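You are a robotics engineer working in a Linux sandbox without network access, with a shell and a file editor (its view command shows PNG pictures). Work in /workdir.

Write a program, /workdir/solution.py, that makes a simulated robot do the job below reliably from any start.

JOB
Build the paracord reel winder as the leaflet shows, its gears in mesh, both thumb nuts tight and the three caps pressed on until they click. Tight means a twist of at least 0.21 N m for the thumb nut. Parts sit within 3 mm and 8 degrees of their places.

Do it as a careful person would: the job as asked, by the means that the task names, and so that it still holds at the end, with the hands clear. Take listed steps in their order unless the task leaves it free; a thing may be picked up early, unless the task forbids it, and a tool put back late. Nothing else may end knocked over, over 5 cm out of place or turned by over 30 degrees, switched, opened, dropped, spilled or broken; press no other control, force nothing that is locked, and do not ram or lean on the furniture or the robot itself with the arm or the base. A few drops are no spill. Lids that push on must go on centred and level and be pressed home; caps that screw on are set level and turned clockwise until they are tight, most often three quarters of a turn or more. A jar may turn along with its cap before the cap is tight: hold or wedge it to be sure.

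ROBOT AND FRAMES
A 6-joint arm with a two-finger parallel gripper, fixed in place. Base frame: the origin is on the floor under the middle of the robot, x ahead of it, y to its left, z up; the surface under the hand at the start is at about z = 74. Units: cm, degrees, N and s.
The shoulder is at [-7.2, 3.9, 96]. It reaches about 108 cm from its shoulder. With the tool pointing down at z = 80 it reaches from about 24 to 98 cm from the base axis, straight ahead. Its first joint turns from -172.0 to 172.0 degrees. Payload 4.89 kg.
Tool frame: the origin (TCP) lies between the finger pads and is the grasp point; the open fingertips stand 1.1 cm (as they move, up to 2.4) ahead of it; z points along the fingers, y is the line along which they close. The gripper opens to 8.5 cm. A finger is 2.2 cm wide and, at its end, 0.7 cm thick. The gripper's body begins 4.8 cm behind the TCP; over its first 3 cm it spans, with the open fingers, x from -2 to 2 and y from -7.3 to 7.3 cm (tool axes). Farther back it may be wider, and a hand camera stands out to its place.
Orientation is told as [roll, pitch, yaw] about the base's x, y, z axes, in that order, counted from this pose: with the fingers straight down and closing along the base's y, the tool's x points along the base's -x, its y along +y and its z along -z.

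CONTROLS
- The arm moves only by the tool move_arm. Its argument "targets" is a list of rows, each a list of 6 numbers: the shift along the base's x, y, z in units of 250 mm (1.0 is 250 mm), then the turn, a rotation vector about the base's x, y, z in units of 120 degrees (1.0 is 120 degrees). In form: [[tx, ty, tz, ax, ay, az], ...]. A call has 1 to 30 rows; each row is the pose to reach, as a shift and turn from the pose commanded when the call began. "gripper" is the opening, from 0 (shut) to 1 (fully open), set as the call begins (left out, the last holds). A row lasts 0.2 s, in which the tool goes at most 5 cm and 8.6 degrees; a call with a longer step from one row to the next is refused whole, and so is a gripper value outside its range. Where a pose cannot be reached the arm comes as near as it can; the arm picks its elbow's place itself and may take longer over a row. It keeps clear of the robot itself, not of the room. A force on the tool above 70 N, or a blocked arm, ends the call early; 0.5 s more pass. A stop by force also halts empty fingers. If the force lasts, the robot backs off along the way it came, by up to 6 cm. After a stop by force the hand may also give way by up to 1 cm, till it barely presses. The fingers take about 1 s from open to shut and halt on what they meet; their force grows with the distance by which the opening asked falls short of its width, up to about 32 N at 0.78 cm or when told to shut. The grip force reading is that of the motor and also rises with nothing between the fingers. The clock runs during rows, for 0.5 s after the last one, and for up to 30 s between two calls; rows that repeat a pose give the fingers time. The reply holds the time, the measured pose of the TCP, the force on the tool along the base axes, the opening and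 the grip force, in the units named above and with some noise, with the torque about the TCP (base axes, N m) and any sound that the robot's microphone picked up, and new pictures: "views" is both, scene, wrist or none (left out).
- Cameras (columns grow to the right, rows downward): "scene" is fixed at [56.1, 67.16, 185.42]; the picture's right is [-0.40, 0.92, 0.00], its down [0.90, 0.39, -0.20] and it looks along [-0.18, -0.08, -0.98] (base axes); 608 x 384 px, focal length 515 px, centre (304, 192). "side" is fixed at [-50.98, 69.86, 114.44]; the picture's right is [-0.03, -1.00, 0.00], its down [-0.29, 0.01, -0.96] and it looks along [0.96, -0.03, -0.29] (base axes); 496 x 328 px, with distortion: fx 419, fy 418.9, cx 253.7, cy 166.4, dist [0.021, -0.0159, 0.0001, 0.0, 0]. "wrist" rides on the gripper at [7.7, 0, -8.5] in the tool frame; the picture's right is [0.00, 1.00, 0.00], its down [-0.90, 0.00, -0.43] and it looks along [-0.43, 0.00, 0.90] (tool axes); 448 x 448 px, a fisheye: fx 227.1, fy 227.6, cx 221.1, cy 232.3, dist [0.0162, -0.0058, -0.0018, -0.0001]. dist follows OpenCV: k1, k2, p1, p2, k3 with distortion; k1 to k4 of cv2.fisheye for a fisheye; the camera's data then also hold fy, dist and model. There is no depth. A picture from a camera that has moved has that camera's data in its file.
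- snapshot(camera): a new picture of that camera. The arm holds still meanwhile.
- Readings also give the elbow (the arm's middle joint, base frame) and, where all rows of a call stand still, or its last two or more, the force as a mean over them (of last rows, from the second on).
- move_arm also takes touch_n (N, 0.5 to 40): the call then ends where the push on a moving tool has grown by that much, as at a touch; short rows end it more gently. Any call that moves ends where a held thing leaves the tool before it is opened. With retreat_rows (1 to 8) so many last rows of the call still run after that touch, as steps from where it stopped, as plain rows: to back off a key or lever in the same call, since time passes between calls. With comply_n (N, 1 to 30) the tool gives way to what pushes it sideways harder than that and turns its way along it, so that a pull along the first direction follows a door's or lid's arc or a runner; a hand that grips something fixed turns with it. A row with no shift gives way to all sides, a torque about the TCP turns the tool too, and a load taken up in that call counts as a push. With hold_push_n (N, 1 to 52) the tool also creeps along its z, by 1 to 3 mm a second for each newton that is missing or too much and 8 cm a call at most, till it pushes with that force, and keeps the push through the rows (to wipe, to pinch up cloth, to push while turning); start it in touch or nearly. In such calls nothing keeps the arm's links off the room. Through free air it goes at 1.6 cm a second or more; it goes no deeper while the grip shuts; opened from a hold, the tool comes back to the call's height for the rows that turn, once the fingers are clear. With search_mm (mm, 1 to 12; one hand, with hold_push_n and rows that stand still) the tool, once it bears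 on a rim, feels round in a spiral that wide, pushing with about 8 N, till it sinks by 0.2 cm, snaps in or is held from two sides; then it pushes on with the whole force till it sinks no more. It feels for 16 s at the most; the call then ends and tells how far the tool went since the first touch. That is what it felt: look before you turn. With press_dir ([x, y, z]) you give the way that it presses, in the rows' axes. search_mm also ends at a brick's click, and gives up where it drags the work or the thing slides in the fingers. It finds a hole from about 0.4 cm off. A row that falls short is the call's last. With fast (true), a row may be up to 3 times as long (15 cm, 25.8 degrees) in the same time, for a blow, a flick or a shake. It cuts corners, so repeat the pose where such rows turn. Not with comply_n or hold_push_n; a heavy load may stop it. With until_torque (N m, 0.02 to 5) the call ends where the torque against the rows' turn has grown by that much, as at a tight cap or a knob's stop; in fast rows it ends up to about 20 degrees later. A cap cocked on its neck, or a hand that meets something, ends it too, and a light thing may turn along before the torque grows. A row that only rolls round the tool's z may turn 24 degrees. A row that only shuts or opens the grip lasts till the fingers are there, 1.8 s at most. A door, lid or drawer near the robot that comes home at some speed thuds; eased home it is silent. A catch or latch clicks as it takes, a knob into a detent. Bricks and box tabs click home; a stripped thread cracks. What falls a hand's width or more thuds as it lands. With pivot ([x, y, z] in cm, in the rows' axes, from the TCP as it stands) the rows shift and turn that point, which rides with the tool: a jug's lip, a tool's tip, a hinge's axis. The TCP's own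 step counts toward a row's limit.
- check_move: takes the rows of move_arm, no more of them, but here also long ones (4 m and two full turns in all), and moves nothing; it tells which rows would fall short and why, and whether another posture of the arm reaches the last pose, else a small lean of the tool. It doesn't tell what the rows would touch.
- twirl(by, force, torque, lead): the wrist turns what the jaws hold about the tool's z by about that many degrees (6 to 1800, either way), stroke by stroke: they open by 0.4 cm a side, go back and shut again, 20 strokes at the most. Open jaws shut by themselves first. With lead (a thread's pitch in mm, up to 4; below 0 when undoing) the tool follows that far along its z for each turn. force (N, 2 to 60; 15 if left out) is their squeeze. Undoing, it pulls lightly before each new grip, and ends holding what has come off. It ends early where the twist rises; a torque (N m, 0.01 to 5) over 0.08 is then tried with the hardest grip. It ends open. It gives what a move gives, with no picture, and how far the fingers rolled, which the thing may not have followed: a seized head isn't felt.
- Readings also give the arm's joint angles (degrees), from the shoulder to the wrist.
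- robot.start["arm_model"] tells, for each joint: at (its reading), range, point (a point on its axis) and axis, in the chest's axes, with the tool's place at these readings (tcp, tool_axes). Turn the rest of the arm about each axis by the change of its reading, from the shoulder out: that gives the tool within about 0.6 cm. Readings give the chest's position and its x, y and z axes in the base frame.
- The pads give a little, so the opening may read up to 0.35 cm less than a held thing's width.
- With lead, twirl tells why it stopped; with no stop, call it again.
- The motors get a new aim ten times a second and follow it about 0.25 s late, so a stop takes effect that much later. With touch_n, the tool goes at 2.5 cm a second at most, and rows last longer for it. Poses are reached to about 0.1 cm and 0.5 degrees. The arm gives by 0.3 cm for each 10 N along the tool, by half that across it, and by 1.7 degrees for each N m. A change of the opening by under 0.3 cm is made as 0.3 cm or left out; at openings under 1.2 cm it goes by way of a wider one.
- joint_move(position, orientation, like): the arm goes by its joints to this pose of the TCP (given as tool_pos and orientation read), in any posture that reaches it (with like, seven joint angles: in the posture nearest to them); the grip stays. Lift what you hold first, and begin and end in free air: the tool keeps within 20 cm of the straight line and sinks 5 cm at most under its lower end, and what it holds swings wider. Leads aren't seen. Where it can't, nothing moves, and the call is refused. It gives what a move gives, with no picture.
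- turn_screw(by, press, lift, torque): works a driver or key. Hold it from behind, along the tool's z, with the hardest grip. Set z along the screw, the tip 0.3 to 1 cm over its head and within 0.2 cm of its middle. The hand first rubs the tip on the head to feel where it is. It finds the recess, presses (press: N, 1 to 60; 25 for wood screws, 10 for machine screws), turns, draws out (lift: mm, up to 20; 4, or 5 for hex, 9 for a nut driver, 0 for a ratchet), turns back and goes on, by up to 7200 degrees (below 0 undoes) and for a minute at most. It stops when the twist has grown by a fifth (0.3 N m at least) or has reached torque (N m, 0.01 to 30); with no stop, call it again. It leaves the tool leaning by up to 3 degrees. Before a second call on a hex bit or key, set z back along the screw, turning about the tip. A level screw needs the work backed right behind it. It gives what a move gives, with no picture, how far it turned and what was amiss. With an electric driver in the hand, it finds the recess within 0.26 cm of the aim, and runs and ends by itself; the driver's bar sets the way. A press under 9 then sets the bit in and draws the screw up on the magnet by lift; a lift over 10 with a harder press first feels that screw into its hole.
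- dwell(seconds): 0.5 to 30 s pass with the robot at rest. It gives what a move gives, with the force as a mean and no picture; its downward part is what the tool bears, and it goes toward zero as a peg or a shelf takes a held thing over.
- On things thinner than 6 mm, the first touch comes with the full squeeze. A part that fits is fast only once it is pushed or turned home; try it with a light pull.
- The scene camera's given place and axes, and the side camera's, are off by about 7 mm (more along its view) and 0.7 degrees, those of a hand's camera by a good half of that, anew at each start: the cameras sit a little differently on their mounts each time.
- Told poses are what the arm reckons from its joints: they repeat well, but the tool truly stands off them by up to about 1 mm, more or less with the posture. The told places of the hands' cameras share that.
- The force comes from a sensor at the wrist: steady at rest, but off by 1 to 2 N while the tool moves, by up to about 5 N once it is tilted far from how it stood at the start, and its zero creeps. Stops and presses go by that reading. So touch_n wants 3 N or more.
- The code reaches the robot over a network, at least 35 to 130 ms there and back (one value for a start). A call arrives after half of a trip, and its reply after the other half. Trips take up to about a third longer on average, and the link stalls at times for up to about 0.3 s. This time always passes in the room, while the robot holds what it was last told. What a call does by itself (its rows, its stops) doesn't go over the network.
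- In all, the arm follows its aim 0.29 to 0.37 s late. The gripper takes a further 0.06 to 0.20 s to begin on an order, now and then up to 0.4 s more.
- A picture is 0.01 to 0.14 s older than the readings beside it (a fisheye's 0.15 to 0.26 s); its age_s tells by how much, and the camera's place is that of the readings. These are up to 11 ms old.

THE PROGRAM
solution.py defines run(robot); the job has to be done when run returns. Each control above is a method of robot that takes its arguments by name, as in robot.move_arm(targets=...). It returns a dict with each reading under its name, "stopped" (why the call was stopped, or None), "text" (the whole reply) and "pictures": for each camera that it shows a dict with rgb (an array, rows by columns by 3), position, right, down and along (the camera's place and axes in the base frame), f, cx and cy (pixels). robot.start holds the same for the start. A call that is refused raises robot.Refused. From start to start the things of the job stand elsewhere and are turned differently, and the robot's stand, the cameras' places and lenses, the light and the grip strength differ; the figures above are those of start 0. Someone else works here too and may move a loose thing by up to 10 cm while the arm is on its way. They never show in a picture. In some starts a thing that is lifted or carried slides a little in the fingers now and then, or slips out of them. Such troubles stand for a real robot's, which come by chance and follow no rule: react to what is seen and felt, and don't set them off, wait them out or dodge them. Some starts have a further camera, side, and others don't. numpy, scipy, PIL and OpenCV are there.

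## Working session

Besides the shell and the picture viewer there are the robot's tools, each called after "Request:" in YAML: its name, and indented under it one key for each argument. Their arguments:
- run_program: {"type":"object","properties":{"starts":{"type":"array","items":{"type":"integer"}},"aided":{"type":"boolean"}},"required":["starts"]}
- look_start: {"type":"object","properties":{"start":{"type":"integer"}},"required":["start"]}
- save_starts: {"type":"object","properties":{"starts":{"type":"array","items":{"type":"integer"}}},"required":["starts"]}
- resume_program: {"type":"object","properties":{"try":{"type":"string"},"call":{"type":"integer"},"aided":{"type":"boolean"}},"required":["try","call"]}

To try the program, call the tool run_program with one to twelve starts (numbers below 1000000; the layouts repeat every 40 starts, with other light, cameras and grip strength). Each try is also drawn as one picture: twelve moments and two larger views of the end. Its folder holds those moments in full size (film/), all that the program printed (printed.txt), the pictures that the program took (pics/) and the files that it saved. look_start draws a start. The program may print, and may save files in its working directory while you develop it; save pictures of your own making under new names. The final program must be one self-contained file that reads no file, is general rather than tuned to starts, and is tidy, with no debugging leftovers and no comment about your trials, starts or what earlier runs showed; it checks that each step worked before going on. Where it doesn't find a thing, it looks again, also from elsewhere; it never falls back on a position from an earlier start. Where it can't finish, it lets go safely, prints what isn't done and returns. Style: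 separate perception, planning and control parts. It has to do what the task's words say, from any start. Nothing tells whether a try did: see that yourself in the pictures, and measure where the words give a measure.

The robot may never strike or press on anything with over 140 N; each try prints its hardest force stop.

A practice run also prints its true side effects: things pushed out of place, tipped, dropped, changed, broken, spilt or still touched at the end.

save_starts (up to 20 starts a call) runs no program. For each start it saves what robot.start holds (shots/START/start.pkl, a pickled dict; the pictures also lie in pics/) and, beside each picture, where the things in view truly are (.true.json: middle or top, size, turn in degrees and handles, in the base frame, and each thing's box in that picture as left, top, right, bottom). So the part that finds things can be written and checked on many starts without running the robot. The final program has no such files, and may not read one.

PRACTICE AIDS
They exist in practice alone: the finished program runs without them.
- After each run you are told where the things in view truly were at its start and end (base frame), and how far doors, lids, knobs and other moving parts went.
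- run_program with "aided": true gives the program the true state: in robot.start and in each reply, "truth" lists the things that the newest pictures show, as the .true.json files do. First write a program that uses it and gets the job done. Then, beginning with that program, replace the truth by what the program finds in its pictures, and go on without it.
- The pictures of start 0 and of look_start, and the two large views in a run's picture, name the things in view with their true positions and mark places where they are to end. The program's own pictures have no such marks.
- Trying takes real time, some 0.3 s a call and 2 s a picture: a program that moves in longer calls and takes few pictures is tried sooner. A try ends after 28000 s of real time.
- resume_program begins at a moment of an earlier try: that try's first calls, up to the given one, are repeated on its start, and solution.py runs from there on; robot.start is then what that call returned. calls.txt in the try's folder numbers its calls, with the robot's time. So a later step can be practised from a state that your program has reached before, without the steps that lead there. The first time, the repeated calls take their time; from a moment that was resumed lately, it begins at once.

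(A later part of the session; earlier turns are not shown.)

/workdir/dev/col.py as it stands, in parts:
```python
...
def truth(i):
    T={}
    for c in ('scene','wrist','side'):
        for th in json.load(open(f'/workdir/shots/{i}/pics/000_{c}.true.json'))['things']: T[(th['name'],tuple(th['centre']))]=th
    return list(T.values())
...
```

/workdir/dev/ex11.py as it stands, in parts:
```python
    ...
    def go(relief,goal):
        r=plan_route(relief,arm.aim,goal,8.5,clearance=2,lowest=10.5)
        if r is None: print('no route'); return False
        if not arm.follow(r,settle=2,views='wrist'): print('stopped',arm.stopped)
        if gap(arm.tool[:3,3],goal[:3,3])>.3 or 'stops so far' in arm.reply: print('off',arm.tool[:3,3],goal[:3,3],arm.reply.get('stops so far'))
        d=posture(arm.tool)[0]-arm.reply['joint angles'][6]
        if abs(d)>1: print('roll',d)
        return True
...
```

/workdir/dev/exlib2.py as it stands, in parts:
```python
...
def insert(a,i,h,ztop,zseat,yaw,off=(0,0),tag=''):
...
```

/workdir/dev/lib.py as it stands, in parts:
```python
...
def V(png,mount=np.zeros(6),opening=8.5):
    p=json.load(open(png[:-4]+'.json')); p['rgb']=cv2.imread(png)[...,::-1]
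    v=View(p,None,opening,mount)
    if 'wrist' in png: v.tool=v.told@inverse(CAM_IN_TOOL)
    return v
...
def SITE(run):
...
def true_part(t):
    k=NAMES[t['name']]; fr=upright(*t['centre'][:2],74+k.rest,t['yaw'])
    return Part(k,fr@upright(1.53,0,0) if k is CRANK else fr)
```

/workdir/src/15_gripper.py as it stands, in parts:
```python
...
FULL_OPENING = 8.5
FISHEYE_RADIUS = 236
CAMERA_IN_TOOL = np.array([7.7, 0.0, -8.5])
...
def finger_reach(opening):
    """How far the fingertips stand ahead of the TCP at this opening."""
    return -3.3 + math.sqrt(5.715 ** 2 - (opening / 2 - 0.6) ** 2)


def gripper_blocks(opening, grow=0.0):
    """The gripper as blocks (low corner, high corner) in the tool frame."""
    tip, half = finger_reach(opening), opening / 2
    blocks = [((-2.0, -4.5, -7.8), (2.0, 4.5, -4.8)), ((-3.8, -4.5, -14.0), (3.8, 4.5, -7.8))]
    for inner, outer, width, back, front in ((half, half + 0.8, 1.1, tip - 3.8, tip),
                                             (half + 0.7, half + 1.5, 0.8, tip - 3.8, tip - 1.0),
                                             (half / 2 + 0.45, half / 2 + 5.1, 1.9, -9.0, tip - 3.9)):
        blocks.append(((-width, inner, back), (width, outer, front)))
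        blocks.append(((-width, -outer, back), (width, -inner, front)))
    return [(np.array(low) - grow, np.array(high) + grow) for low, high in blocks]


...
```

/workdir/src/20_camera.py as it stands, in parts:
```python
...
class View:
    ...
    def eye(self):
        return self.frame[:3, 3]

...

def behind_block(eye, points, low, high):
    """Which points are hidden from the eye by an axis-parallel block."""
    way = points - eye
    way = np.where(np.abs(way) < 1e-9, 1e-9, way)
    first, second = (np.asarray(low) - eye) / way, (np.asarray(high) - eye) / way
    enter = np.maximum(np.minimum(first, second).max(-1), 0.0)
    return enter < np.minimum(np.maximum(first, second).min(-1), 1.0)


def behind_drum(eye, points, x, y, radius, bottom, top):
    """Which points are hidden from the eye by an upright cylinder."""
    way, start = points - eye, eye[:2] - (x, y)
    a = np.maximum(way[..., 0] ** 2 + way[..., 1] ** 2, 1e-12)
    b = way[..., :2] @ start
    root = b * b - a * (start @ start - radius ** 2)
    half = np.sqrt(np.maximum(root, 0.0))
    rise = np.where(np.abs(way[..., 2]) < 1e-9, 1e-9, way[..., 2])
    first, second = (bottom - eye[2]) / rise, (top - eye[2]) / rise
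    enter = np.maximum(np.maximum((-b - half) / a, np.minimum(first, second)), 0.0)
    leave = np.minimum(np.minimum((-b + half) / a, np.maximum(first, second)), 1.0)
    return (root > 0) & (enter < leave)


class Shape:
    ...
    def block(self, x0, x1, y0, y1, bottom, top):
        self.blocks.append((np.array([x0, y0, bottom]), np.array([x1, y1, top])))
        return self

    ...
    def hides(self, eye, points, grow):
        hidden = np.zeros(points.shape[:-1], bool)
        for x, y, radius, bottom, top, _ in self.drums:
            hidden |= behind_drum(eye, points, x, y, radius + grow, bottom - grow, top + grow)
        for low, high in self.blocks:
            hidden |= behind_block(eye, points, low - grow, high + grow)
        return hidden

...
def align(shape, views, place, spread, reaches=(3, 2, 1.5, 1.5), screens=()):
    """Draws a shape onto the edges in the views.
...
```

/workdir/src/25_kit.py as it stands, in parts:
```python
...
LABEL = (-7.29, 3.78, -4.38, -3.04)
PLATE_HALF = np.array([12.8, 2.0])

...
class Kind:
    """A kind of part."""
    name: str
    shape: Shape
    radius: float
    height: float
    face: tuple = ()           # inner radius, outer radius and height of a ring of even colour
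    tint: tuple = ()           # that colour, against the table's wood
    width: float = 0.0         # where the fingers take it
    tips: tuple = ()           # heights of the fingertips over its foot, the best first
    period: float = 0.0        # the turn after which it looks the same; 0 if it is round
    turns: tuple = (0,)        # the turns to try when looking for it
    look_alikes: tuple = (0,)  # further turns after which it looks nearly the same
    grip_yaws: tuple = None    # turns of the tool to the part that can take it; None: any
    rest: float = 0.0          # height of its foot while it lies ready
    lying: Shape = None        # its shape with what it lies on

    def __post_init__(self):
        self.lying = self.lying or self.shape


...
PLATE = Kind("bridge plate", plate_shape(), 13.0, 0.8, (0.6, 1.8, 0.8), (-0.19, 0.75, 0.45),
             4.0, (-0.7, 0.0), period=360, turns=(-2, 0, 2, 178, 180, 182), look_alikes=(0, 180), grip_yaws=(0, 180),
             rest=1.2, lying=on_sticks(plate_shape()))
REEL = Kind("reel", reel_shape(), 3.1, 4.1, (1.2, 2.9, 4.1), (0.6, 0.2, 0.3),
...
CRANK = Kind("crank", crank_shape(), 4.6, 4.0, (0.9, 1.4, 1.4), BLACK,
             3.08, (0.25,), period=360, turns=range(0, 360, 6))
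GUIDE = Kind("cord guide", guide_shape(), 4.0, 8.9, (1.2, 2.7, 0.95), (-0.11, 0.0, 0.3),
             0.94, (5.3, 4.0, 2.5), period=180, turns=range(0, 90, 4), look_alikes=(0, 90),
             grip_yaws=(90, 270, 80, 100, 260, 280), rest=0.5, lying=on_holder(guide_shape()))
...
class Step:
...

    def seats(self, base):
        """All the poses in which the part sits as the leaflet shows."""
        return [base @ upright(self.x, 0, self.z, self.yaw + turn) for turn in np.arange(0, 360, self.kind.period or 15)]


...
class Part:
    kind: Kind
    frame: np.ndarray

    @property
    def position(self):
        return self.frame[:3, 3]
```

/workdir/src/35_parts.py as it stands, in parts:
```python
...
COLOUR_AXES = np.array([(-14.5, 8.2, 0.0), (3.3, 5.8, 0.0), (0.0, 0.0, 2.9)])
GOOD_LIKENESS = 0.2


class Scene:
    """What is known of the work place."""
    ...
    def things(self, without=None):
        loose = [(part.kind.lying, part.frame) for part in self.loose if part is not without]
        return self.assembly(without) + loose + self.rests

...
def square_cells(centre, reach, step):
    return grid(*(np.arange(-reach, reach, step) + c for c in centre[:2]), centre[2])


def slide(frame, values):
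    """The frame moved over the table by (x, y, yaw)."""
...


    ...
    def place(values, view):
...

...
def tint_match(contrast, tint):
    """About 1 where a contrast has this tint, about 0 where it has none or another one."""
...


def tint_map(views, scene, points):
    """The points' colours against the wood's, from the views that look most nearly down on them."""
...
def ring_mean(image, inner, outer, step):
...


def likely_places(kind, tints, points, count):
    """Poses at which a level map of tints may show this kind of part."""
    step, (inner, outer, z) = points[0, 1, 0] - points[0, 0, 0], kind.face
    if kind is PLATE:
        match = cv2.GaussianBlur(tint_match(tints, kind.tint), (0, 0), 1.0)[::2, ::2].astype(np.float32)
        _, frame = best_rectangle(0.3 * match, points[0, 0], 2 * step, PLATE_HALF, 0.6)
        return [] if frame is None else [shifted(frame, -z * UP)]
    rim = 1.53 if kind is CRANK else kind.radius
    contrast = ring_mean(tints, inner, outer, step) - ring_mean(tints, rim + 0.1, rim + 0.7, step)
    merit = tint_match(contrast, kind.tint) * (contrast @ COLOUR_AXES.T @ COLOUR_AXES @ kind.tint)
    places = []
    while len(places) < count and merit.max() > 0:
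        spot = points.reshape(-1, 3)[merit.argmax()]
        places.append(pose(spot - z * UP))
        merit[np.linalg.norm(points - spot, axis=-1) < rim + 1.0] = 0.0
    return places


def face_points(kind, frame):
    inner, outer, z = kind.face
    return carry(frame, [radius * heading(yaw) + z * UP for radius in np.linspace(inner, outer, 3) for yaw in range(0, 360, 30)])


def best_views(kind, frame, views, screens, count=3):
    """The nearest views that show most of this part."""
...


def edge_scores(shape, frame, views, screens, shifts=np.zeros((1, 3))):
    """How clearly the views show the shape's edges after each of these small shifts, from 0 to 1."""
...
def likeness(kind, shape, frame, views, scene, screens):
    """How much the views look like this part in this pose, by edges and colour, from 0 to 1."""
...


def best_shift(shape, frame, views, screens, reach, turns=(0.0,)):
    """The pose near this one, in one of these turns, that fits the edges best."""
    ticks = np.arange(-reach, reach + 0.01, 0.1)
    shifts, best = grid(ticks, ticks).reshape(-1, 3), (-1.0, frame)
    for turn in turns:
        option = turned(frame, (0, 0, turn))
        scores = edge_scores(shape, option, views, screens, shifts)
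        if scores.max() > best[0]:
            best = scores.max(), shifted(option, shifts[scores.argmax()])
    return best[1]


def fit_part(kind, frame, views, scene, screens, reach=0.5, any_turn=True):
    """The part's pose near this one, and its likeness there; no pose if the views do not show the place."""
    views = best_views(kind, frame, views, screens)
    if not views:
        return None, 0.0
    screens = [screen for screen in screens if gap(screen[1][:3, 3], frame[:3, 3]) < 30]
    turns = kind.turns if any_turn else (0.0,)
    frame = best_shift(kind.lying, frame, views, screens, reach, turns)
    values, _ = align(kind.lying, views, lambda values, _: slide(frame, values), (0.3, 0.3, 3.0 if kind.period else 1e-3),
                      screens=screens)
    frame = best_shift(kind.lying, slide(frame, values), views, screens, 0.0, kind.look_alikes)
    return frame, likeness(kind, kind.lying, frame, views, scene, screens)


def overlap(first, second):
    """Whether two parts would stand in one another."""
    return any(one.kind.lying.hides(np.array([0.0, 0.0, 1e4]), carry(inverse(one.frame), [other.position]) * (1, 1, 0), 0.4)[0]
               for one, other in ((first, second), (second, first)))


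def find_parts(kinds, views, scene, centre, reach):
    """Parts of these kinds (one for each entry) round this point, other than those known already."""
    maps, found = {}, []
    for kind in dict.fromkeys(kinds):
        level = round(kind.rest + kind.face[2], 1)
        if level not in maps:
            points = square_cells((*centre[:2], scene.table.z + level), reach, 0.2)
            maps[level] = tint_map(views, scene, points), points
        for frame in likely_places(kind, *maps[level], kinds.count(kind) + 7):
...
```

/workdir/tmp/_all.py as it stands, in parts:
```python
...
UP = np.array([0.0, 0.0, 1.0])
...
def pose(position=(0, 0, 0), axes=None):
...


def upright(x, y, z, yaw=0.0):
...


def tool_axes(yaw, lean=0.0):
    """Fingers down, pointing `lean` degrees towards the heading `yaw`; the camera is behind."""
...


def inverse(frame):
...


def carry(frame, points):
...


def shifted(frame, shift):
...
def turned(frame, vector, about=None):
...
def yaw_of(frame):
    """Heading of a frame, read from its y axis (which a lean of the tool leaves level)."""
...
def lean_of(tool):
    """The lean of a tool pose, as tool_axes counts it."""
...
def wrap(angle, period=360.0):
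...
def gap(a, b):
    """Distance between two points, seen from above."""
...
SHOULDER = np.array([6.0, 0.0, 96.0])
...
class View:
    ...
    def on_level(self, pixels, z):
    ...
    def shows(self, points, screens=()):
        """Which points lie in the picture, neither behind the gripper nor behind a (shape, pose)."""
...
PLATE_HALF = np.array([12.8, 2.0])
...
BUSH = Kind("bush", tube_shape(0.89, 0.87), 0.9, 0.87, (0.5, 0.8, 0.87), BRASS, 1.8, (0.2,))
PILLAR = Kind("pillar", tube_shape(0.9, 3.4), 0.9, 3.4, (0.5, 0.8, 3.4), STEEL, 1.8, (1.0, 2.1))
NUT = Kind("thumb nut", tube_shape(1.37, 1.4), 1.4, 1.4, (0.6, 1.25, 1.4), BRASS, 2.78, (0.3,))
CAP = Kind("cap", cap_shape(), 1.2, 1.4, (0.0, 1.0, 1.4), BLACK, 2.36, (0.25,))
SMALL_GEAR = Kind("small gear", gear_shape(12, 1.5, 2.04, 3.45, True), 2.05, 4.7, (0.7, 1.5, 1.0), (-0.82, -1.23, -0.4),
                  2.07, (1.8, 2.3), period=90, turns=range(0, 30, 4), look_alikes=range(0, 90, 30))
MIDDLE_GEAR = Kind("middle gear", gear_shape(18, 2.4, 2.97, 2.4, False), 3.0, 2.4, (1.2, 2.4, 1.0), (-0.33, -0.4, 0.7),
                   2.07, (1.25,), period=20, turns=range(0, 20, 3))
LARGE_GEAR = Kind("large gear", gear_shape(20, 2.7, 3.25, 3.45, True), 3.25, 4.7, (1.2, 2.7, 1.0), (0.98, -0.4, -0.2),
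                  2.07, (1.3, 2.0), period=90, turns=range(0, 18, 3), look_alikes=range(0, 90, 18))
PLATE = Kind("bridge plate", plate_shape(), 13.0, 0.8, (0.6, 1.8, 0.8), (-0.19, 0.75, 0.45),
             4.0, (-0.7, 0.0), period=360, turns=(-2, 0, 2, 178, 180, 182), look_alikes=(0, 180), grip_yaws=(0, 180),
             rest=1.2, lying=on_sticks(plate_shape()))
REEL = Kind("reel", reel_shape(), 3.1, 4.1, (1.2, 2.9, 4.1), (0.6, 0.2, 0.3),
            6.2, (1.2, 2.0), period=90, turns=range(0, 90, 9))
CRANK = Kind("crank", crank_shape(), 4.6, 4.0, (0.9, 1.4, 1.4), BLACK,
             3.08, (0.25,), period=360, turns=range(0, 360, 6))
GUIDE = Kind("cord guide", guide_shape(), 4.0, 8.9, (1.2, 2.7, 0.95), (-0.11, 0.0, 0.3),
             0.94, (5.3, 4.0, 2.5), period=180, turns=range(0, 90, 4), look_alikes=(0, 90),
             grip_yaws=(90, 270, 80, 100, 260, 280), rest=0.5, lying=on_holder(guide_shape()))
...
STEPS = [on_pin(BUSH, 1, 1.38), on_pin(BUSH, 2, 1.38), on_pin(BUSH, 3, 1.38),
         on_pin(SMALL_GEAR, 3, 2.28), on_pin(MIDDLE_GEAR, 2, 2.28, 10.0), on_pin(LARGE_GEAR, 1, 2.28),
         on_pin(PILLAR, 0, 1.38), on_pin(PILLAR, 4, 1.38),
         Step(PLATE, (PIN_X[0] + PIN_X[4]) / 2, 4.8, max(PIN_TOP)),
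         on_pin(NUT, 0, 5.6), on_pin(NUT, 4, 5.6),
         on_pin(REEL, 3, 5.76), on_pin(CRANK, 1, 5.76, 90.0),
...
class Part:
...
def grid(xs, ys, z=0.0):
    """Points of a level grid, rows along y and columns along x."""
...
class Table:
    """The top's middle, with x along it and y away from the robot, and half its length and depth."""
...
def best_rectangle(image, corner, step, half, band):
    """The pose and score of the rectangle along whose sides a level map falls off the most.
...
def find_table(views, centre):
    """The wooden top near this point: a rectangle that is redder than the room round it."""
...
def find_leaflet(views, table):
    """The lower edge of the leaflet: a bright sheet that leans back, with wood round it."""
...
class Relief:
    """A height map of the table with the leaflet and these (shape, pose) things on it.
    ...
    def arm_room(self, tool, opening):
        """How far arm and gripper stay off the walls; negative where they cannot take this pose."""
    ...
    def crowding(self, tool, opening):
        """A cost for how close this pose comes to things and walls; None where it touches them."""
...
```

View /workdir/tmp/m.png

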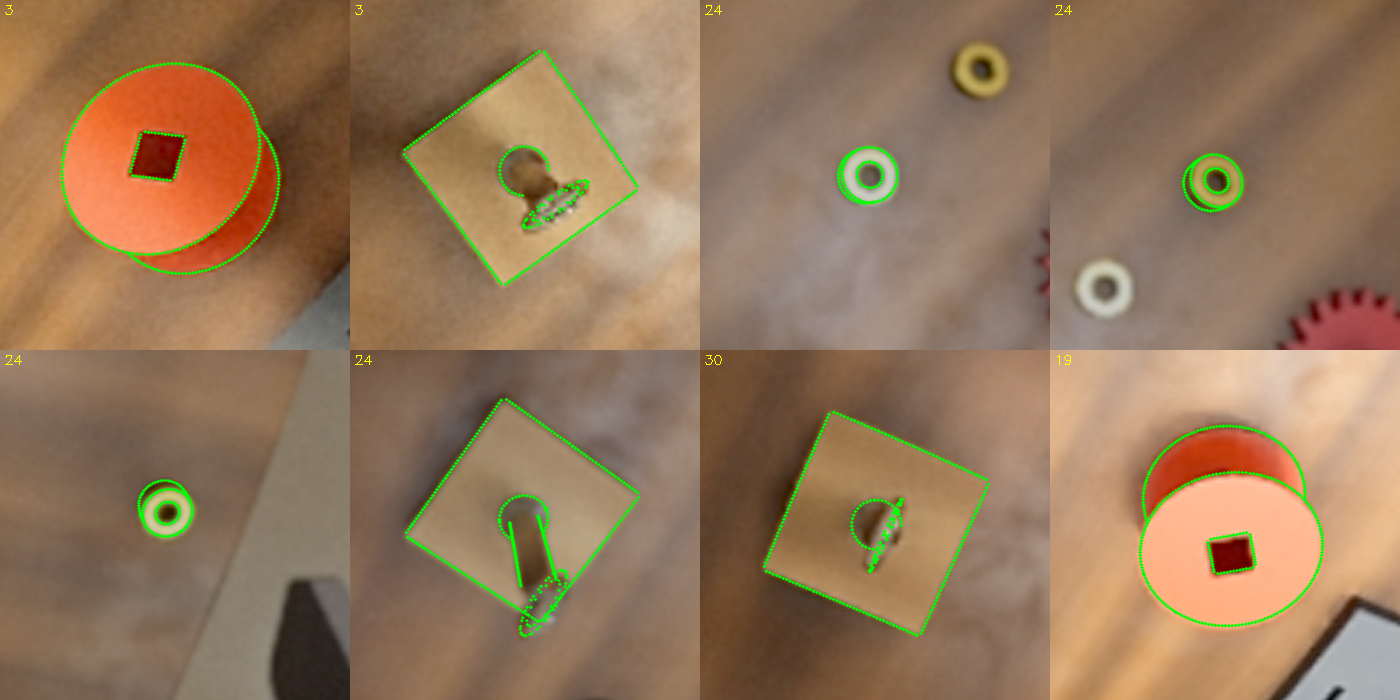

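```bash
cd /workdir && python3 - <<'E'
p='/workdir/src/35_parts.py'; s=open(p).read()
a=s.index('def likely_places'); b=s.index('def face_points')
s=s[:a]+'''def covers(part, points, margin):
    """Which points lie over or under a loose part."""
    level = carry(inverse(part.frame), points) * (1, 1, 0)
    return part.kind.lying.hides(np.array([0.0, 0.0, 1e4]), level, margin)


def likely_places(kind, tints, points, known):
    """Poses at which a level map of tints may show this kind of part, the most likely first."""
    step, (inner, outer, z) = points[0, 1, 0] - points[0, 0, 0], kind.face
    if kind is PLATE:
        match = cv2.GaussianBlur(tint_match(tints, kind.tint), (0, 0), 1.0)[::2, ::2].astype(np.float32)
        _, frame = best_rectangle(0.3 * match, points[0, 0], 2 * step, PLATE_HALF, 0.6)
        return [] if frame is None else [shifted(frame, -z * UP)]
    rim = 1.53 if kind is CRANK else kind.radius
    contrast = ring_mean(tints, inner, outer, step) - ring_mean(tints, rim + 0.1, rim + 0.7, step)
    merit = (tint_match(contrast, kind.tint) * np.linalg.norm(contrast @ COLOUR_AXES.T, axis=-1) ** 0.5).astype(np.float32)
    peaks = (merit > 0.1) & (merit == cv2.dilate(merit, np.ones((7, 7))))
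    spots = points[peaks][np.argsort(-merit[peaks])]
    for part in known:
        spots = spots[~covers(part, spots, 0.6 * rim)]
    return [pose(spot - z * UP) for spot in spots[:12]]


'''+s[b:]
a=s.index('def best_shift')
s=s[:a]+'''def best_shift(shape, frame, views, screens, reach, turns=(0.0,)):
    """The pose near this one, in one of these turns, that fits the edges best."""
    ticks = np.arange(-reach, reach + 0.01, 0.1)
    shifts, best = grid(ticks, ticks).reshape(-1, 3), (-1.0, frame)
    for turn in turns:
        option = turned(frame, (0, 0, turn))
        scores = edge_scores(shape, option, views, screens, shifts)
        if scores.max() > best[0]:
            best = scores.max(), shifted(option, shifts[scores.argmax()])
    return best[1]


def fit_part(kind, frame, views, scene, screens, reach=0.5, turns=(0.0,)):
    """The part's pose near this one, and its likeness there; no pose if the views do not show the place."""
    views = best_views(kind, frame, views, screens)
    if not views:
        return None, 0.0
    screens = [screen for screen in screens if gap(screen[1][:3, 3], frame[:3, 3]) < 30]
    if reach > 0.5:
        frame = best_shift(kind.lying, frame, views, screens, reach)
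    frame = best_shift(kind.lying, frame, views, screens, min(reach, 0.5), turns)
    values, _ = align(kind.lying, views, lambda values, _: slide(frame, values), (0.3, 0.3, 3.0 if kind.period else 1e-3),
                      screens=screens)
    frame = best_shift(kind.lying, slide(frame, values), views, screens, 0.0, kind.look_alikes)
    return frame, likeness(kind, kind.lying, frame, views, scene, screens)


def find_parts(kinds, views, scene, centre, reach):
    """Adds parts of these kinds (one for each entry) to the scene, as far as they show round this point."""
    maps = {}
    for kind in sorted(set(kinds), key=SEARCH_ORDER.index):
        level, wanted, fits = round(kind.rest + kind.face[2], 1), kinds.count(kind), []
        if level not in maps:
            points = square_cells((*centre[:2], scene.table.z + level), reach, 0.2)
            maps[level] = tint_map(views, scene, points), points
        for frame in likely_places(kind, *maps[level], scene.loose):
            frame, score = fit_part(kind, frame, views, scene, scene.screens(), 2.4 if kind is REEL else 0.5, kind.turns)
            if score > LEAST_LIKENESS and not any(covers(part, frame[None, :3, 3], 0.5)[0] for part in scene.loose):
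                if all(gap(frame[:3, 3], other[:3, 3]) > 1.0 for _, other in fits):
                    fits.append((score, frame))
            if sum(score > SURE_LIKENESS for score, _ in fits) >= wanted:
                break
        scene.loose += [Part(kind, frame) for _, frame in sorted(fits, key=lambda fit: -fit[0])[:wanted]]
'''
s=s.replace("GOOD_LIKENESS = 0.2\n","LEAST_LIKENESS, SURE_LIKENESS = 0.35, 0.5\nSEARCH_ORDER = (PLATE, LARGE_GEAR, SMALL_GEAR, MIDDLE_GEAR, REEL, CRANK, GUIDE, NUT, CAP, PILLAR, BUSH)\n")
open(p,'w').write(s)
p='/workdir/src/20_camera.py'; s=open(p).read()
a=s.index('def behind_block'); b=s.index('def behind_drum')
s=s[:a]+'''def behind_block(eye, points, low, high):
    """Which points are hidden from the eye by an axis-parallel block."""
    enter, leave = 0.0, 1.0
    for axis in range(3):
        way = points[..., axis] - eye[axis] + 1e-9
        first, second = (low[axis] - eye[axis]) / way, (high[axis] - eye[axis]) / way
        enter, leave = np.maximum(enter, np.minimum(first, second)), np.minimum(leave, np.maximum(first, second))
    return enter < leave


'''+s[b:]
open(p,'w').write(s)
E
cat > tmp/t.py <<'E'
import sys,time; sys.path.insert(0,'/workdir/dev')
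import lib
from lib import *
LOG=[]; _f=lib.fit_part
def f(kind,*a,**k):
    r=_f(kind,*a,**k); LOG.append((kind,r)); return r
lib.fit_part=f
for s in map(int,sys.argv[1:]):
    table,L,B,W,T=SITE(f'015_start{s}')
    sc=Scene(table); sc.leaflet=L; sc.base=B; t0=time.time(); LOG.clear()
    find_parts([st.kind for st in STEPS],W[2:],sc,table.frame[:3,3],np.linalg.norm(table.half)); P=sc.loose
    print(s,len(P),'%.1fs'%(time.time()-t0),'rejected',[(k.name,round(r[1],2)) for k,r in LOG if r[0] is not None and not any(p.kind is k and gap(p.position,r[0][:3,3])<.5 for p in P)])
    TP=[true_part(t) for t in T if t['name']!='winder base']; out=[]
    for p in P:
        c=[q for q in TP if q.kind is p.kind]; sco=_f(p.kind,p.frame,W[2:],sc,sc.screens(p),0.1)[1]
        if not c: out.append('%s[%.2f]'%(p.kind.name,sco)); continue
        q=min(c,key=lambda q:gap(q.position,p.position))
        out.append('%s[%.2f] %.2f'%(p.kind.name[:6],sco,gap(q.position,p.position))+(' %.0f°'%wrap(yaw_of(p.frame)-yaw_of(q.frame),p.kind.period) if p.kind.period else ''))
    print('  ','; '.join(out))
E
export OMP_NUM_THREADS=1; python3 tmp/t.py 2 3 12 & python3 tmp/t.py 19 24 30 > tmp/o2; wait; cat tmp/o2
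```

```text
2 17 10.5s rejected []
   bridge[0.85] 0.06 -0°; large [0.51] 0.07 -0°; small [0.54] 0.04 -0°; middle[0.58] 0.07 -0°; reel[0.69] 0.06 -0°; crank[0.61] 0.09 -0°; cord g[0.65] 0.08 -0°; thumb nut[0.76]; thumb nut[0.73]; cap[0.75] 0.07; cap[0.67] 0.11; cap[0.65] 0.09; pillar[0.72] 0.01; pillar[0.70] 0.11; bush[0.76] 0.04; bush[0.73] 0.06; bush[0.68] 0.12
3 17 18.3s rejected [('crank', np.float64(0.14)), ('crank', np.float64(0.26)), ('cord guide', np.float64(0.0)), ('cord guide', np.float64(0.0)), ('cord guide', np.float64(0.01)), ('cord guide', np.float64(0.06)), ('cord guide', np.float64(0.08)), ('cord guide', np.float64(0.07)), ('cord guide', np.float64(0.03))]
   bridge[0.86] 0.09 -0°; large [0.58] 0.03 -0°; small [0.56] 0.12 -1°; middle[0.70] 0.03 0°; reel[0.78] 0.05 -1°; crank[0.62] 0.09 0°; cord g[0.66] 0.07 0°; thumb nut[0.79]; thumb nut[0.69]; cap[0.76] 0.04; cap[0.74] 0.07; cap[0.61] 0.06; pillar[0.67] 0.05; pillar[0.65] 0.05; bush[0.70] 0.07; bush[0.65] 0.05; bush[0.65] 0.03
12 17 10.4s rejected []
   bridge[0.86] 0.05 -0°; large [0.56] 0.04 0°; small [0.52] 0.12 -0°; middle[0.68] 0.08 0°; reel[0.74] 0.02 0°; crank[0.61] 0.09 0°; cord g[0.63] 0.06 -0°; thumb nut[0.66]; thumb nut[0.65]; cap[0.71] 0.09; cap[0.69] 0.04; cap[0.67] 0.02; pillar[0.71] 0.04; pillar[0.70] 0.09; bush[0.70] 0.11; bush[0.66] 0.07; bush[0.62] 0.09
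19 17 7.8s rejected []
   bridge[0.86] 0.19 0°; large [0.55] 0.15 0°; small [0.56] 0.18 -1°; middle[0.54] 0.19 0°; reel[0.71] 0.14 1°; crank[0.64] 0.28 -2°; cord g[0.63] 0.21 1°; thumb nut[0.72]; thumb nut[0.64]; cap[0.75] 0.22; cap[0.72] 0.24; cap[0.69] 0.23; pillar[0.76] 0.18; pillar[0.61] 0.23; bush[0.66] 0.23; bush[0.64] 0.17; bush[0.64] 0.17
24 17 13.1s rejected [('large gear', np.float64(0.12)), ('large gear', np.float64(0.1)), ('large gear', np.float64(0.11)), ('large gear', np.float64(0.02)), ('large gear', np.float64(0.0)), ('large gear', np.float64(0.0)), ('large gear', np.float64(0.01)), ('large gear', np.float64(0.02)), ('large gear', np.float64(0.02)), ('large gear', np.float64(0.01)), ('large gear', np.float64(0.1)), ('crank', np.float64(0.25)), ('cord guide', np.float64(0.0)), ('cord guide', np.float64(0.0)), ('cord guide', np.float64(0.0)), ('cord guide', np.float64(0.07)), ('cap', np.float64(0.13)), ('cap', np.float64(0.08)), ('cap', np.float64(0.12)), ('cap', np.float64(0.1)), ('cap', np.float64(0.0)), ('cap', np.float64(0.08)), ('cap', np.float64(0.12)), ('cap', np.float64(0.11)), ('cap', np.float64(0.01)), ('bush', np.float64(0.0)), ('bush', np.float64(0.0)), ('bush', np.float64(0.0))]
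   bridge[0.82] 0.01 0°; large [0.48] 0.08 0°; small [0.55] 0.09 -1°; middle[0.51] 0.11 -0°; reel[0.63] 0.09 -0°; crank[0.52] 0.02 0°; cord g[0.61] 0.01 -0°; thumb nut[0.65]; thumb nut[0.61]; cap[0.67] 0.02; cap[0.63] 0.06; cap[0.50] 0.10; pillar[0.75] 0.08; pillar[0.72] 0.03; bush[0.66] 0.10; bush[0.63] 0.07; bush[0.59] 0.10
30 17 14.7s rejected [('small gear', np.float64(0.11)), ('small gear', np.float64(0.0)), ('small gear', np.float64(0.11)), ('small gear', np.float64(0.05)), ('small gear', np.float64(0.08)), ('small gear', np.float64(0.09)), ('small gear', np.float64(0.05)), ('small gear', np.float64(0.0)), ('small gear', np.float64(0.1)), ('small gear', np.float64(0.06)), ('small gear', np.float64(0.13)), ('cord guide', np.float64(0.04)), ('cord guide', np.float64(0.0)), ('cord guide', np.float64(0.04)), ('cord guide', np.float64(0.0)), ('cord guide', np.float64(0.0)), ('cord guide', np.float64(0.07)), ('cord guide', np.float64(0.0)), ('cord guide', np.float64(0.0))]
   bridge[0.87] 0.06 -0°; large [0.56] 0.10 -0°; small [0.49] 0.08 0°; middle[0.74] 0.07 0°; reel[0.79] 0.06 -0°; crank[0.55] 0.03 0°; cord g[0.61] 0.03 -0°; thumb nut[0.74]; thumb nut[0.65]; cap[0.71] 0.08; cap[0.68] 0.04; cap[0.60] 0.07; pillar[0.73] 0.06; pillar[0.63] 0.09; bush[0.73] 0.07; bush[0.70] 0.04; bush[0.63] 0.11
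```

```bash
cd /workdir && cat > tmp/t2.py <<'E'
import sys,time; sys.path.insert(0,'/workdir/dev')
from lib import *
for s in (2,3,12,19,24,30):
    table,L,B,W,T=SITE(f'015_start{s}')
    sc=Scene(table); sc.leaflet=L; sc.base=B
    TP=[true_part(t) for t in T if t['name']!='winder base']
    g=[p for p in TP if p.kind is GUIDE][0]; known=[p for p in TP if p.kind.radius>2 and p is not g]
    pts=square_cells((*table.frame[:2,3],75.45),55,0.2); tm=tint_map(W[2:],sc,pts)
    c=ring_mean(tm,1.2,2.7,.2)-ring_mean(tm,4.1,4.7,.2); i=np.linalg.norm(pts-g.position,axis=-1).argmin()
    out=[]
    for tint in ((-0.11,0,0.3),(-0.11,0.05,0.15),(-0.1,0.02,0.1),(-0.08,0.06,0.2)):
        GUIDE.tint=tint; P=likely_places(GUIDE,tm,pts,known); r=[(k,round(gap(f[:3,3],g.position),2)) for k,f in enumerate(P) if gap(f[:3,3],g.position)<1.5]
        out.append(r)
    y=tm@COLOUR_AXES[0]
    for p in known: y[covers(p,pts,0.6)]=0
    sco,f=best_rectangle((np.clip(y,-1,1.5)*0.15).astype(np.float32)[::2,::2],pts[0,0],0.4,np.array([2.8,2.8]),0.4)
    print(s,c.reshape(-1,3)[i],c.reshape(-1,3)[i]@COLOUR_AXES.T,out,round(sco,2),round(gap(f[:3,3],g.position),2))
E
python3 tmp/t2.py
```

```text
2 [-0.057  0.094  0.317] [1.591 0.356 0.92 ] [[(0, 0.49)], [(1, 0.23)], [(4, 0.23)], [(0, 0.23)]] 0.16 0.08
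3 [-0.051  0.09   0.309] [1.471 0.355 0.895] [[(8, 0.29)], [(6, 0.16)], [], [(6, 0.16)]] 0.14 0.06
12 [-0.065  0.095  0.412] [1.725 0.336 1.196] [[(0, 0.04)], [(7, 0.23)], [(9, 0.3)], [(4, 0.23)]] 0.2 0.04
19 [-0.078  0.09   0.418] [1.875 0.263 1.212] [[(0, 0.32)], [(3, 0.33)], [(3, 0.53)], [(3, 0.15)]] 0.18 0.15
24 [-0.07   0.088  0.405] [1.746 0.28  1.175] [[(5, 0.38)], [(6, 0.38)], [(9, 0.38)], [(5, 0.21)]] 0.18 0.23
30 [-0.042  0.132  0.443] [1.689 0.629 1.283] [[(8, 0.57)], [(9, 0.43)], [], [(7, 0.23)]] 0.19 0.14
```

```bash
cd /workdir && python3 - <<'E'
p='/workdir/src/35_parts.py'; s=open(p).read()
a=s.index('    if kind is PLATE:\n        match'); b=s.index('    rim = 1.53 if')
s=s[:a]+'''    if kind.oblong:
        yellowness = np.clip(tints @ COLOUR_AXES[0] / (COLOUR_AXES[0] @ kind.tint), -0.5, 1.0).astype(np.float32)
        for part in known:
            yellowness[covers(part, points, 0.6)] = 0.0
        _, frame = best_rectangle(0.25 * yellowness[::2, ::2], points[0, 0], 2 * step, np.array(kind.oblong), 0.5)
        return [] if frame is None else [shifted(frame, -z * UP)]
'''+s[b:]
s=s.replace("SURE_LIKENESS = 0.35, 0.5","SURE_LIKENESS = 0.35, 0.45")
open(p,'w').write(s)
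p='/workdir/src/25_kit.py'; s=open(p).read()
s=s.replace("PLATE_HALF = np.array([12.8, 2.0])","PLATE_HALF = (12.8, 2.0)")
s=s.replace("    turns: tuple = (0,)  ","    oblong: tuple = ()         # half the length and width of its face, if that is a rectangle\n    turns: tuple = (0,)  ")
s=s.replace("period=360, turns=(-2, 0, 2, 178, 180, 182), look_alikes=(0, 180), grip_yaws=(0, 180),\n             rest=1.2,","period=360, oblong=PLATE_HALF, turns=(-2, 0, 2), look_alikes=(0, 180),\n             grip_yaws=(0, 180), rest=1.2,")
s=s.replace("(-0.11, 0.0, 0.3),\n             0.94, (5.3, 4.0, 2.5), period=180, turns=range(0, 90, 4),","(-0.08, 0.05, 0.3),\n             0.94, (5.3, 4.0, 2.5), period=180, oblong=(2.8, 2.8), turns=(-4, 0, 4),")
s=s.replace("3.08, (0.25,), period=360, turns=range(0, 360, 6))","3.08, (0.25,), period=360, turns=range(0, 360, 6), grip_yaws=(0, 180, 12, -12, 168, 192, 24, -24, 156, 204))")
s=s.replace('''    def seats(self, base):
        """All the poses in which the part sits as the leaflet shows."""
        return [base @ upright(self.x, 0, self.z, self.yaw + turn) for turn in np.arange(0, 360, self.kind.period or 15)]
''','''    @property
    def seat(self):
        return upright(self.x, 0, self.z, self.yaw)
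''')
open(p,'w').write(s)
E
cat > src/55_grasps.py <<'E'
# ----------------------------------------------------------------------------------------------
# Planning: how to take a part and set it in its place
# ----------------------------------------------------------------------------------------------

LEANS = (0, -10, 10, -20, 20, -30, 30, -40, 40, -50, 50)
HEADROOM = 9.0       # free height that a grasp needs above it, for looking and lifting


@dataclass
class Transfer:
    """One way to move a part: the tool's pose on it, and its own pose where it is let go."""
    cost: float
    grasp: np.ndarray
    opening: float
    goal: np.ndarray


def relief_of(scene, without=None, snug=None):
    return Relief(scene.table, scene.leaflet, scene.things(without), snug)


def grip_on(kind, tips, yaw, lean):
    """The tool's pose in the part's frame, with the lowest corner of the fingertips at this height."""
    axes, angle = tool_axes(yaw, lean), math.radians(lean)
    aside = float(np.clip(1.5 * math.tan(angle), -0.7, 0.7))
    height = tips + (FINGER_HALF_WIDTH - abs(aside)) * abs(math.sin(angle))
    return pose(height * UP - axes @ (aside, 0.0, finger_reach(kind.width)), axes)


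def stand_cost(relief, tool, opening, headroom):
    """The cost of coming down to this pose from above; infinite where that cannot be done."""
    cost = relief.crowding(tool, opening)
    if cost is None or relief.arm_room(shifted(tool, headroom * UP), opening) < 0:
        return math.inf
    return cost


def release_opening(kind):
    return kind.width + 1.0


def plan_transfer(scene, part, goals, rise):
    """The best way to bring a loose part to one of the goals, (cost, pose) pairs, coming down by `rise`.

    A goal counts in all the turns in which the part is the same.
    """
    kind, best = part.kind, None
    at_part = relief_of(scene, part, (kind.lying, part.frame))
    at_goals = [relief_of(scene, part, (kind.shape, goal)) for _, goal in goals]
    yaws, turns = kind.grip_yaws or range(0, 360, 15), np.arange(0, 360, kind.period or 15)

    @functools.cache
    def setting(index, tips, yaw, lean):
        tool = goals[index][1] @ grip_on(kind, tips, yaw, lean)
        return goals[index][0] + stand_cost(at_goals[index], tool, release_opening(kind), rise)

    for lean, (rank, tips) in itertools.product(LEANS, enumerate(kind.tips)):
        own_cost = abs(lean) / 8 + 0.4 * rank
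        for yaw, (play, tight) in itertools.product(yaws, ((2.0, 0.0), (1.0, 1.0))):
            if best is not None and own_cost + tight >= best.cost:
                continue
            grasp, opening = part.frame @ grip_on(kind, tips, yaw, lean), kind.width + play
            taking = own_cost + tight + stand_cost(at_part, grasp, opening, HEADROOM)
            taking += 0.02 * abs(wrap(yaw, 180)) * (kind is CRANK) + 0.05 * abs(wrap(yaw - 90, 180)) * (kind is GUIDE)
            if taking == math.inf or (best is not None and taking >= best.cost):
                continue
            for index, turn in itertools.product(range(len(goals)), turns):
                goal = goals[index][1] @ upright(0, 0, 0, turn)
                cost = taking + setting(index, tips, (yaw + turn) % 360, lean)
                cost += abs(wrap(yaw_of(goal) - yaw_of(part.frame))) / 600
                if cost < (math.inf if best is None else best.cost):
                    best = Transfer(cost, grasp, opening, goal)
    return best


def plan_fitting(scene, part, step):
    """The best way to bring a part to its seat; a bush may be let slide down the end of its shaft."""
    seat = scene.base @ step.seat
    drops = (0.0, 1.0, 2.7) if step.kind is BUSH else (0.0,)
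    return plan_transfer(scene, part, [(0.5 * drop, shifted(seat, drop * UP)) for drop in drops], step.entry + 2.0 - step.z)


def plan_twirl(scene, step):
    """The upright tool pose on a nut from which the wrist has the most room for a quarter turn and back."""
    seat = scene.base @ step.seat
    relief = relief_of(scene, step)
    costs = [stand_cost(relief, seat @ grip_on(NUT, NUT.tips[0], yaw, 0), NUT.width + 1.0, 5.0) for yaw in range(0, 360, 5)]
    swept = [np.roll(costs, 1 - index)[:21] for index in range(len(costs))]
    index = int(np.argmin([cost.max() + cost.mean() for cost in swept]))
    return grip_on(NUT, NUT.tips[0], 5 * index, 0) if np.isfinite(swept[index].max()) else None
E
sed -i 's/^FISHEYE_RADIUS = 236/FINGER_HALF_WIDTH = 1.1\nFISHEYE_RADIUS = 236/; s/(half, half + 0.8, 1.1, tip - 3.8, tip)/(half, half + 0.8, FINGER_HALF_WIDTH, tip - 3.8, tip)/' src/15_gripper.py
cat > dev/feas.py <<'E'
import sys,time; sys.path.insert(0,'/workdir/dev')
from lib import *
from col import truth
def layout(i):
    sv=V(f'/workdir/shots/{i}/pics/000_scene.png'); T=truth(i)
    table=find_table([sv],sv.on_level(sv.centre,74)); table=Table(table.frame,np.array([45.8,28.75]))
    sc=Scene(table); sc.leaflet=find_leaflet([sv],table)
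    b=[t for t in T if t['name']=='winder base'][0]; sc.base=upright(*b['centre'][:2],74,b['yaw'])
    sc.loose=[true_part(t) for t in T if t['name']!='winder base']
    return sc
if __name__=='__main__':
  for i in map(int,sys.argv[1:]):
    sc=layout(i); out=[]; t0=time.time()
    if sc.leaflet is None: print(i,'no leaflet'); continue
    for st in STEPS:
        if st.kind is NUT:
            g=plan_twirl(sc,st); out.append('tw:'+('NONE' if g is None else '%.0f'%yaw_of(g))); sc.built[st]=st.seat; continue
        c=[(plan_fitting(sc,p,st),p) for p in sc.loose if p.kind is st.kind]
        ok=[x for x in c if x[0]]
        if not ok: out.append(st.kind.name+':NONE'+('' if c else '?')); p=c[0][1] if c else None
        else:
            t,p=min(ok,key=lambda x:x[0].cost)
            if t.cost>4.5 or abs(lean_of(t.grasp))>15: out.append('%s:%.0f/%.1f'%(st.kind.name,lean_of(t.grasp),t.cost))
        if p: sc.loose.remove(p)
        sc.built[st]=st.seat
    print(i,'%.0fs'%(time.time()-t0),' '.join(out),flush=True)
E
export OMP_NUM_THREADS=1; python3 dev/feas.py $(seq 0 19) > tmp/o1 & python3 dev/feas.py $(seq 20 39) > tmp/o2; wait; cat tmp/o1 tmp/o2
```

```text
0 6s middle gear:20/3.3 tw:-0 tw:130 cap:-20/2.5 cord guide:NONE
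1 6s tw:115 tw:-50 cap:30/4.4 cord guide:NONE
2 5s bush:NONE tw:115 tw:130 reel:-20/3.7 cord guide:30/7.0
3 5s tw:-0 tw:-50 cap:20/2.7 cord guide:40/8.2
4 6s tw:-0 tw:-50 cap:-20/5.2 cap:-30/3.9 cord guide:20/6.0
5 3s bush:-50/12.7 pillar:20/3.2 tw:115 tw:130 cap:20/2.5 cap:40/9.3 cap:NONE cord guide:NONE
6 3s bush:NONE tw:140 tw:-50 cord guide:NONE
7 4s bush:-30/7.3 large gear:20/3.3 tw:-0 tw:130 cap:-30/6.5 cap:NONE cord guide:NONE
8 3s middle gear:30/4.6 tw:-0 tw:-50 cap:20/3.4 cord guide:50/11.4
9 3s tw:-0 tw:-50 cord guide:NONE
10 4s tw:-0 tw:-50 reel:30/4.4 cap:30/4.6 cord guide:50/9.0
11 3s large gear:20/3.2 tw:-0 tw:-50 crank:NONE cord guide:-40/8.2
12 3s tw:100 tw:130 cord guide:30/7.0
13 4s tw:-0 tw:-50 reel:20/3.2 cord guide:30/7.0
14 3s bush:40/8.9 tw:95 tw:130 crank:20/3.5 cord guide:NONE
15 3s tw:115 tw:-50 cap:NONE cord guide:20/6.2
16 3s pillar:30/4.5 tw:-0 tw:-50 cap:NONE cord guide:40/7.7
17 3s bush:30/8.3 tw:-0 tw:-50 reel:20/3.1 cord guide:40/8.2
18 3s tw:-0 tw:-50 cord guide:40/9.4
19 4s tw:-0 tw:-50 cord guide:NONE
20 4s tw:-0 tw:-50 reel:30/5.4 cord guide:NONE
21 7s bush:-30/4.5 middle gear:-30/5.2 tw:115 tw:130 cap:NONE cord guide:30/7.0
22 4s tw:-0 tw:-50 cord guide:30/7.0
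23 5s pillar:-30/4.5 tw:-0 tw:-50 cap:30/6.5 cap:30/3.8 cord guide:NONE
24 6s tw:-0 tw:130 reel:-20/2.5 cap:40/5.0 cord guide:40/8.5
25 4s tw:110 tw:-50 reel:20/2.6 cap:30/4.5 cord guide:NONE
26 4s bush:NONE tw:-0 tw:130 cap:-20/5.2 cap:-40/5.0 cord guide:-40/9.7
27 4s pillar:30/4.5 tw:-0 tw:-50 reel:20/2.5 cord guide:-30/8.2
28 4s tw:-0 tw:-50 reel:20/3.4 cap:30/6.5 cap:20/4.4 cord guide:-30/7.0
29 3s tw:-0 tw:-50 cap:30/3.8 cord guide:30/7.0
30 3s small gear:20/3.2 tw:115 tw:-50 crank:-20/4.6 cord guide:-30/9.3
31 3s tw:-0 tw:-50 cord guide:NONE
32 3s tw:115 tw:135 crank:20/4.7 cord guide:-20/6.9
33 3s large gear:20/3.3 tw:-0 tw:130 cord guide:-30/8.2
34 3s tw:-0 tw:-50 cap:30/3.8 cord guide:30/8.2
35 3s tw:-0 tw:-50 cord guide:30/7.0
36 4s tw:-0 tw:-50 cord guide:-30/7.0
37 4s small gear:30/4.9 tw:120 tw:-50 cap:30/4.3 cord guide:NONE
38 3s small gear:40/5.8 tw:-0 tw:-50 crank:0/5.0 cord guide:NONE
39 3s tw:-0 tw:-50 crank:0/5.0 cord guide:-20/5.7
```

```bash
cd /workdir && cat > tmp/t2.py <<'E'
import sys,time; sys.path.insert(0,'/workdir/dev')
from lib import *
from feas import layout
for i in map(int,sys.argv[1:]):
    sc=layout(i)
    for p in sc.loose:
        k=p.kind; R=relief_of(sc,p,(k.lying,p.frame)); got=None
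        for lean in LEANS:
            ys=[y for y in (k.grip_yaws or range(0,360,15)) for tips in k.tips if stand_cost(R,p.frame@grip_on(k,tips,y,lean),k.width+1,HEADROOM)<math.inf]
            if ys: got=(lean,len(ys)); break
        if got is None or abs(got[0])>=40:
            u=carry(inverse(sc.table.frame),p.position); l=carry(inverse(sc.leaflet),p.position)
            near=sorted((round(gap(q.position,p.position),1),q.kind.name) for q in sc.loose if q is not p)[0]
            print(i,k.name,got,'table',u[:2].round(1),'leaflet',l[:2].round(1),'base',carry(inverse(sc.base),p.position)[:2].round(1),'r %.0f'%gap(p.position,SHOULDER),'yaw %.0f'%wrap(yaw_of(p.frame)-yaw_of(sc.table.frame),180),near)
E
export OMP_NUM_THREADS=1; python3 tmp/t2.py $(seq 0 19) > tmp/o1 & python3 tmp/t2.py $(seq 20 39) > tmp/o2; wait; cat tmp/o1 tmp/o2
```

```text
0 cord guide None table [36.4  7.1] leaflet [34.2 -0.9] base [36.6  9.5] r 80 yaw 7 (11.7, 'reel')
2 bush None table [5.8 6.4] leaflet [ 5.6 -1.6] base [ 2.2 10. ] r 77 yaw -19 (20.1, 'cap')
5 bush (-50, 1) table [-25.8  11.8] leaflet [-26.    3.8] base [-29.    7.9] r 101 yaw -74 (16.4, 'crank')
5 cord guide None table [37.8  3.5] leaflet [37.6 -4.5] base [35.   9.4] r 85 yaw 19 (15.4, 'cap')
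5 cap None table [25.6 13. ] leaflet [25.4  5. ] base [21.6 16.9] r 92 yaw -79 (11.6, 'cap')
5 cap (40, 1) table [33.8 21.3] leaflet [33.6 13.3] base [28.4 26.3] r 102 yaw -22 (11.6, 'cap')
6 bush None table [-27.    8.3] leaflet [-24.2   1.3] base [28.6 -8.9] r 96 yaw -46 (16.2, 'middle gear')
6 cord guide None table [30.9  8.8] leaflet [33.7  1.8] base [-28.5 -18.3] r 86 yaw 5 (11.6, 'crank')
7 bush (-40, 1) table [-23.1   6.8] leaflet [-23.3  -1.2] base [-25.6   7.3] r 98 yaw 35 (15.0, 'bush')
7 cord guide None table [35.1 -2.1] leaflet [ 34.9 -10.1] base [33.2  4.8] r 82 yaw -1 (10.1, 'cap')
7 cap None table [43.6  3.4] leaflet [43.4 -4.6] base [41.  11.2] r 89 yaw 67 (10.1, 'cord guide')
9 cord guide (-40, 3) table [30.3 15.4] leaflet [30.1  7.4] base [29.  14.9] r 103 yaw -1 (17.5, 'cap')
11 crank None table [0.7 4.1] leaflet [ 0.5 -3.9] base [-0.7  8.1] r 76 yaw 3 (16.9, 'cap')
14 bush (-40, 1) table [-9.6  5.9] leaflet [-6.8 -2.1] base [11.4 -7.2] r 67 yaw -27 (15.9, 'pillar')
14 cord guide None table [40.4 -0.5] leaflet [43.2 -8.5] base [-38.7  -1.5] r 85 yaw 3 (8.0, 'cap')
15 cap None table [41.2 -9. ] leaflet [ 42. -17.] base [38.5 -1.6] r 71 yaw 3 (7.6, 'cord guide')
16 cap None table [27.2 16.7] leaflet [26.   8.7] base [28.4 14.6] r 89 yaw 5 (12.3, 'cord guide')
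19 cord guide None table [38.3 -1.7] leaflet [38.1 -9.7] base [36.9 -3.4] r 72 yaw -11 (11.6, 'cap')
21 cap None table [35.9  2.4] leaflet [36.7 -5.6] base [33.3 14.7] r 76 yaw -16 (6.7, 'cord guide')
23 cord guide None table [36.   0.5] leaflet [37.8 -7.5] base [34.1 -0.9] r 86 yaw 27 (7.7, 'cap')
25 cord guide None table [36.4  8.8] leaflet [36.2  0.8] base [40.6  5.9] r 82 yaw 28 (7.6, 'cap')
26 bush None table [-26.7  17. ] leaflet [-26.9   9. ] base [-26.5  18.4] r 99 yaw -75 (13.8, 'pillar')
31 cord guide None table [36.6  0.9] leaflet [37.4 -7.1] base [38.2  3.2] r 73 yaw 8 (13.7, 'cap')
37 cord guide (40, 3) table [38.3 -0.3] leaflet [ 36. -10.] base [33.7  1.7] r 86 yaw -14 (10.2, 'reel')
38 small gear (-40, 6) table [-31.9  15. ] leaflet [-33.1   8. ] base [-32.7  13.5] r 103 yaw 29 (17.1, 'bush')
38 cord guide (-50, 3) table [36.7 -0.1] leaflet [35.5 -7.1] base [37.1  6. ] r 87 yaw -4 (10.4, 'cap')
```

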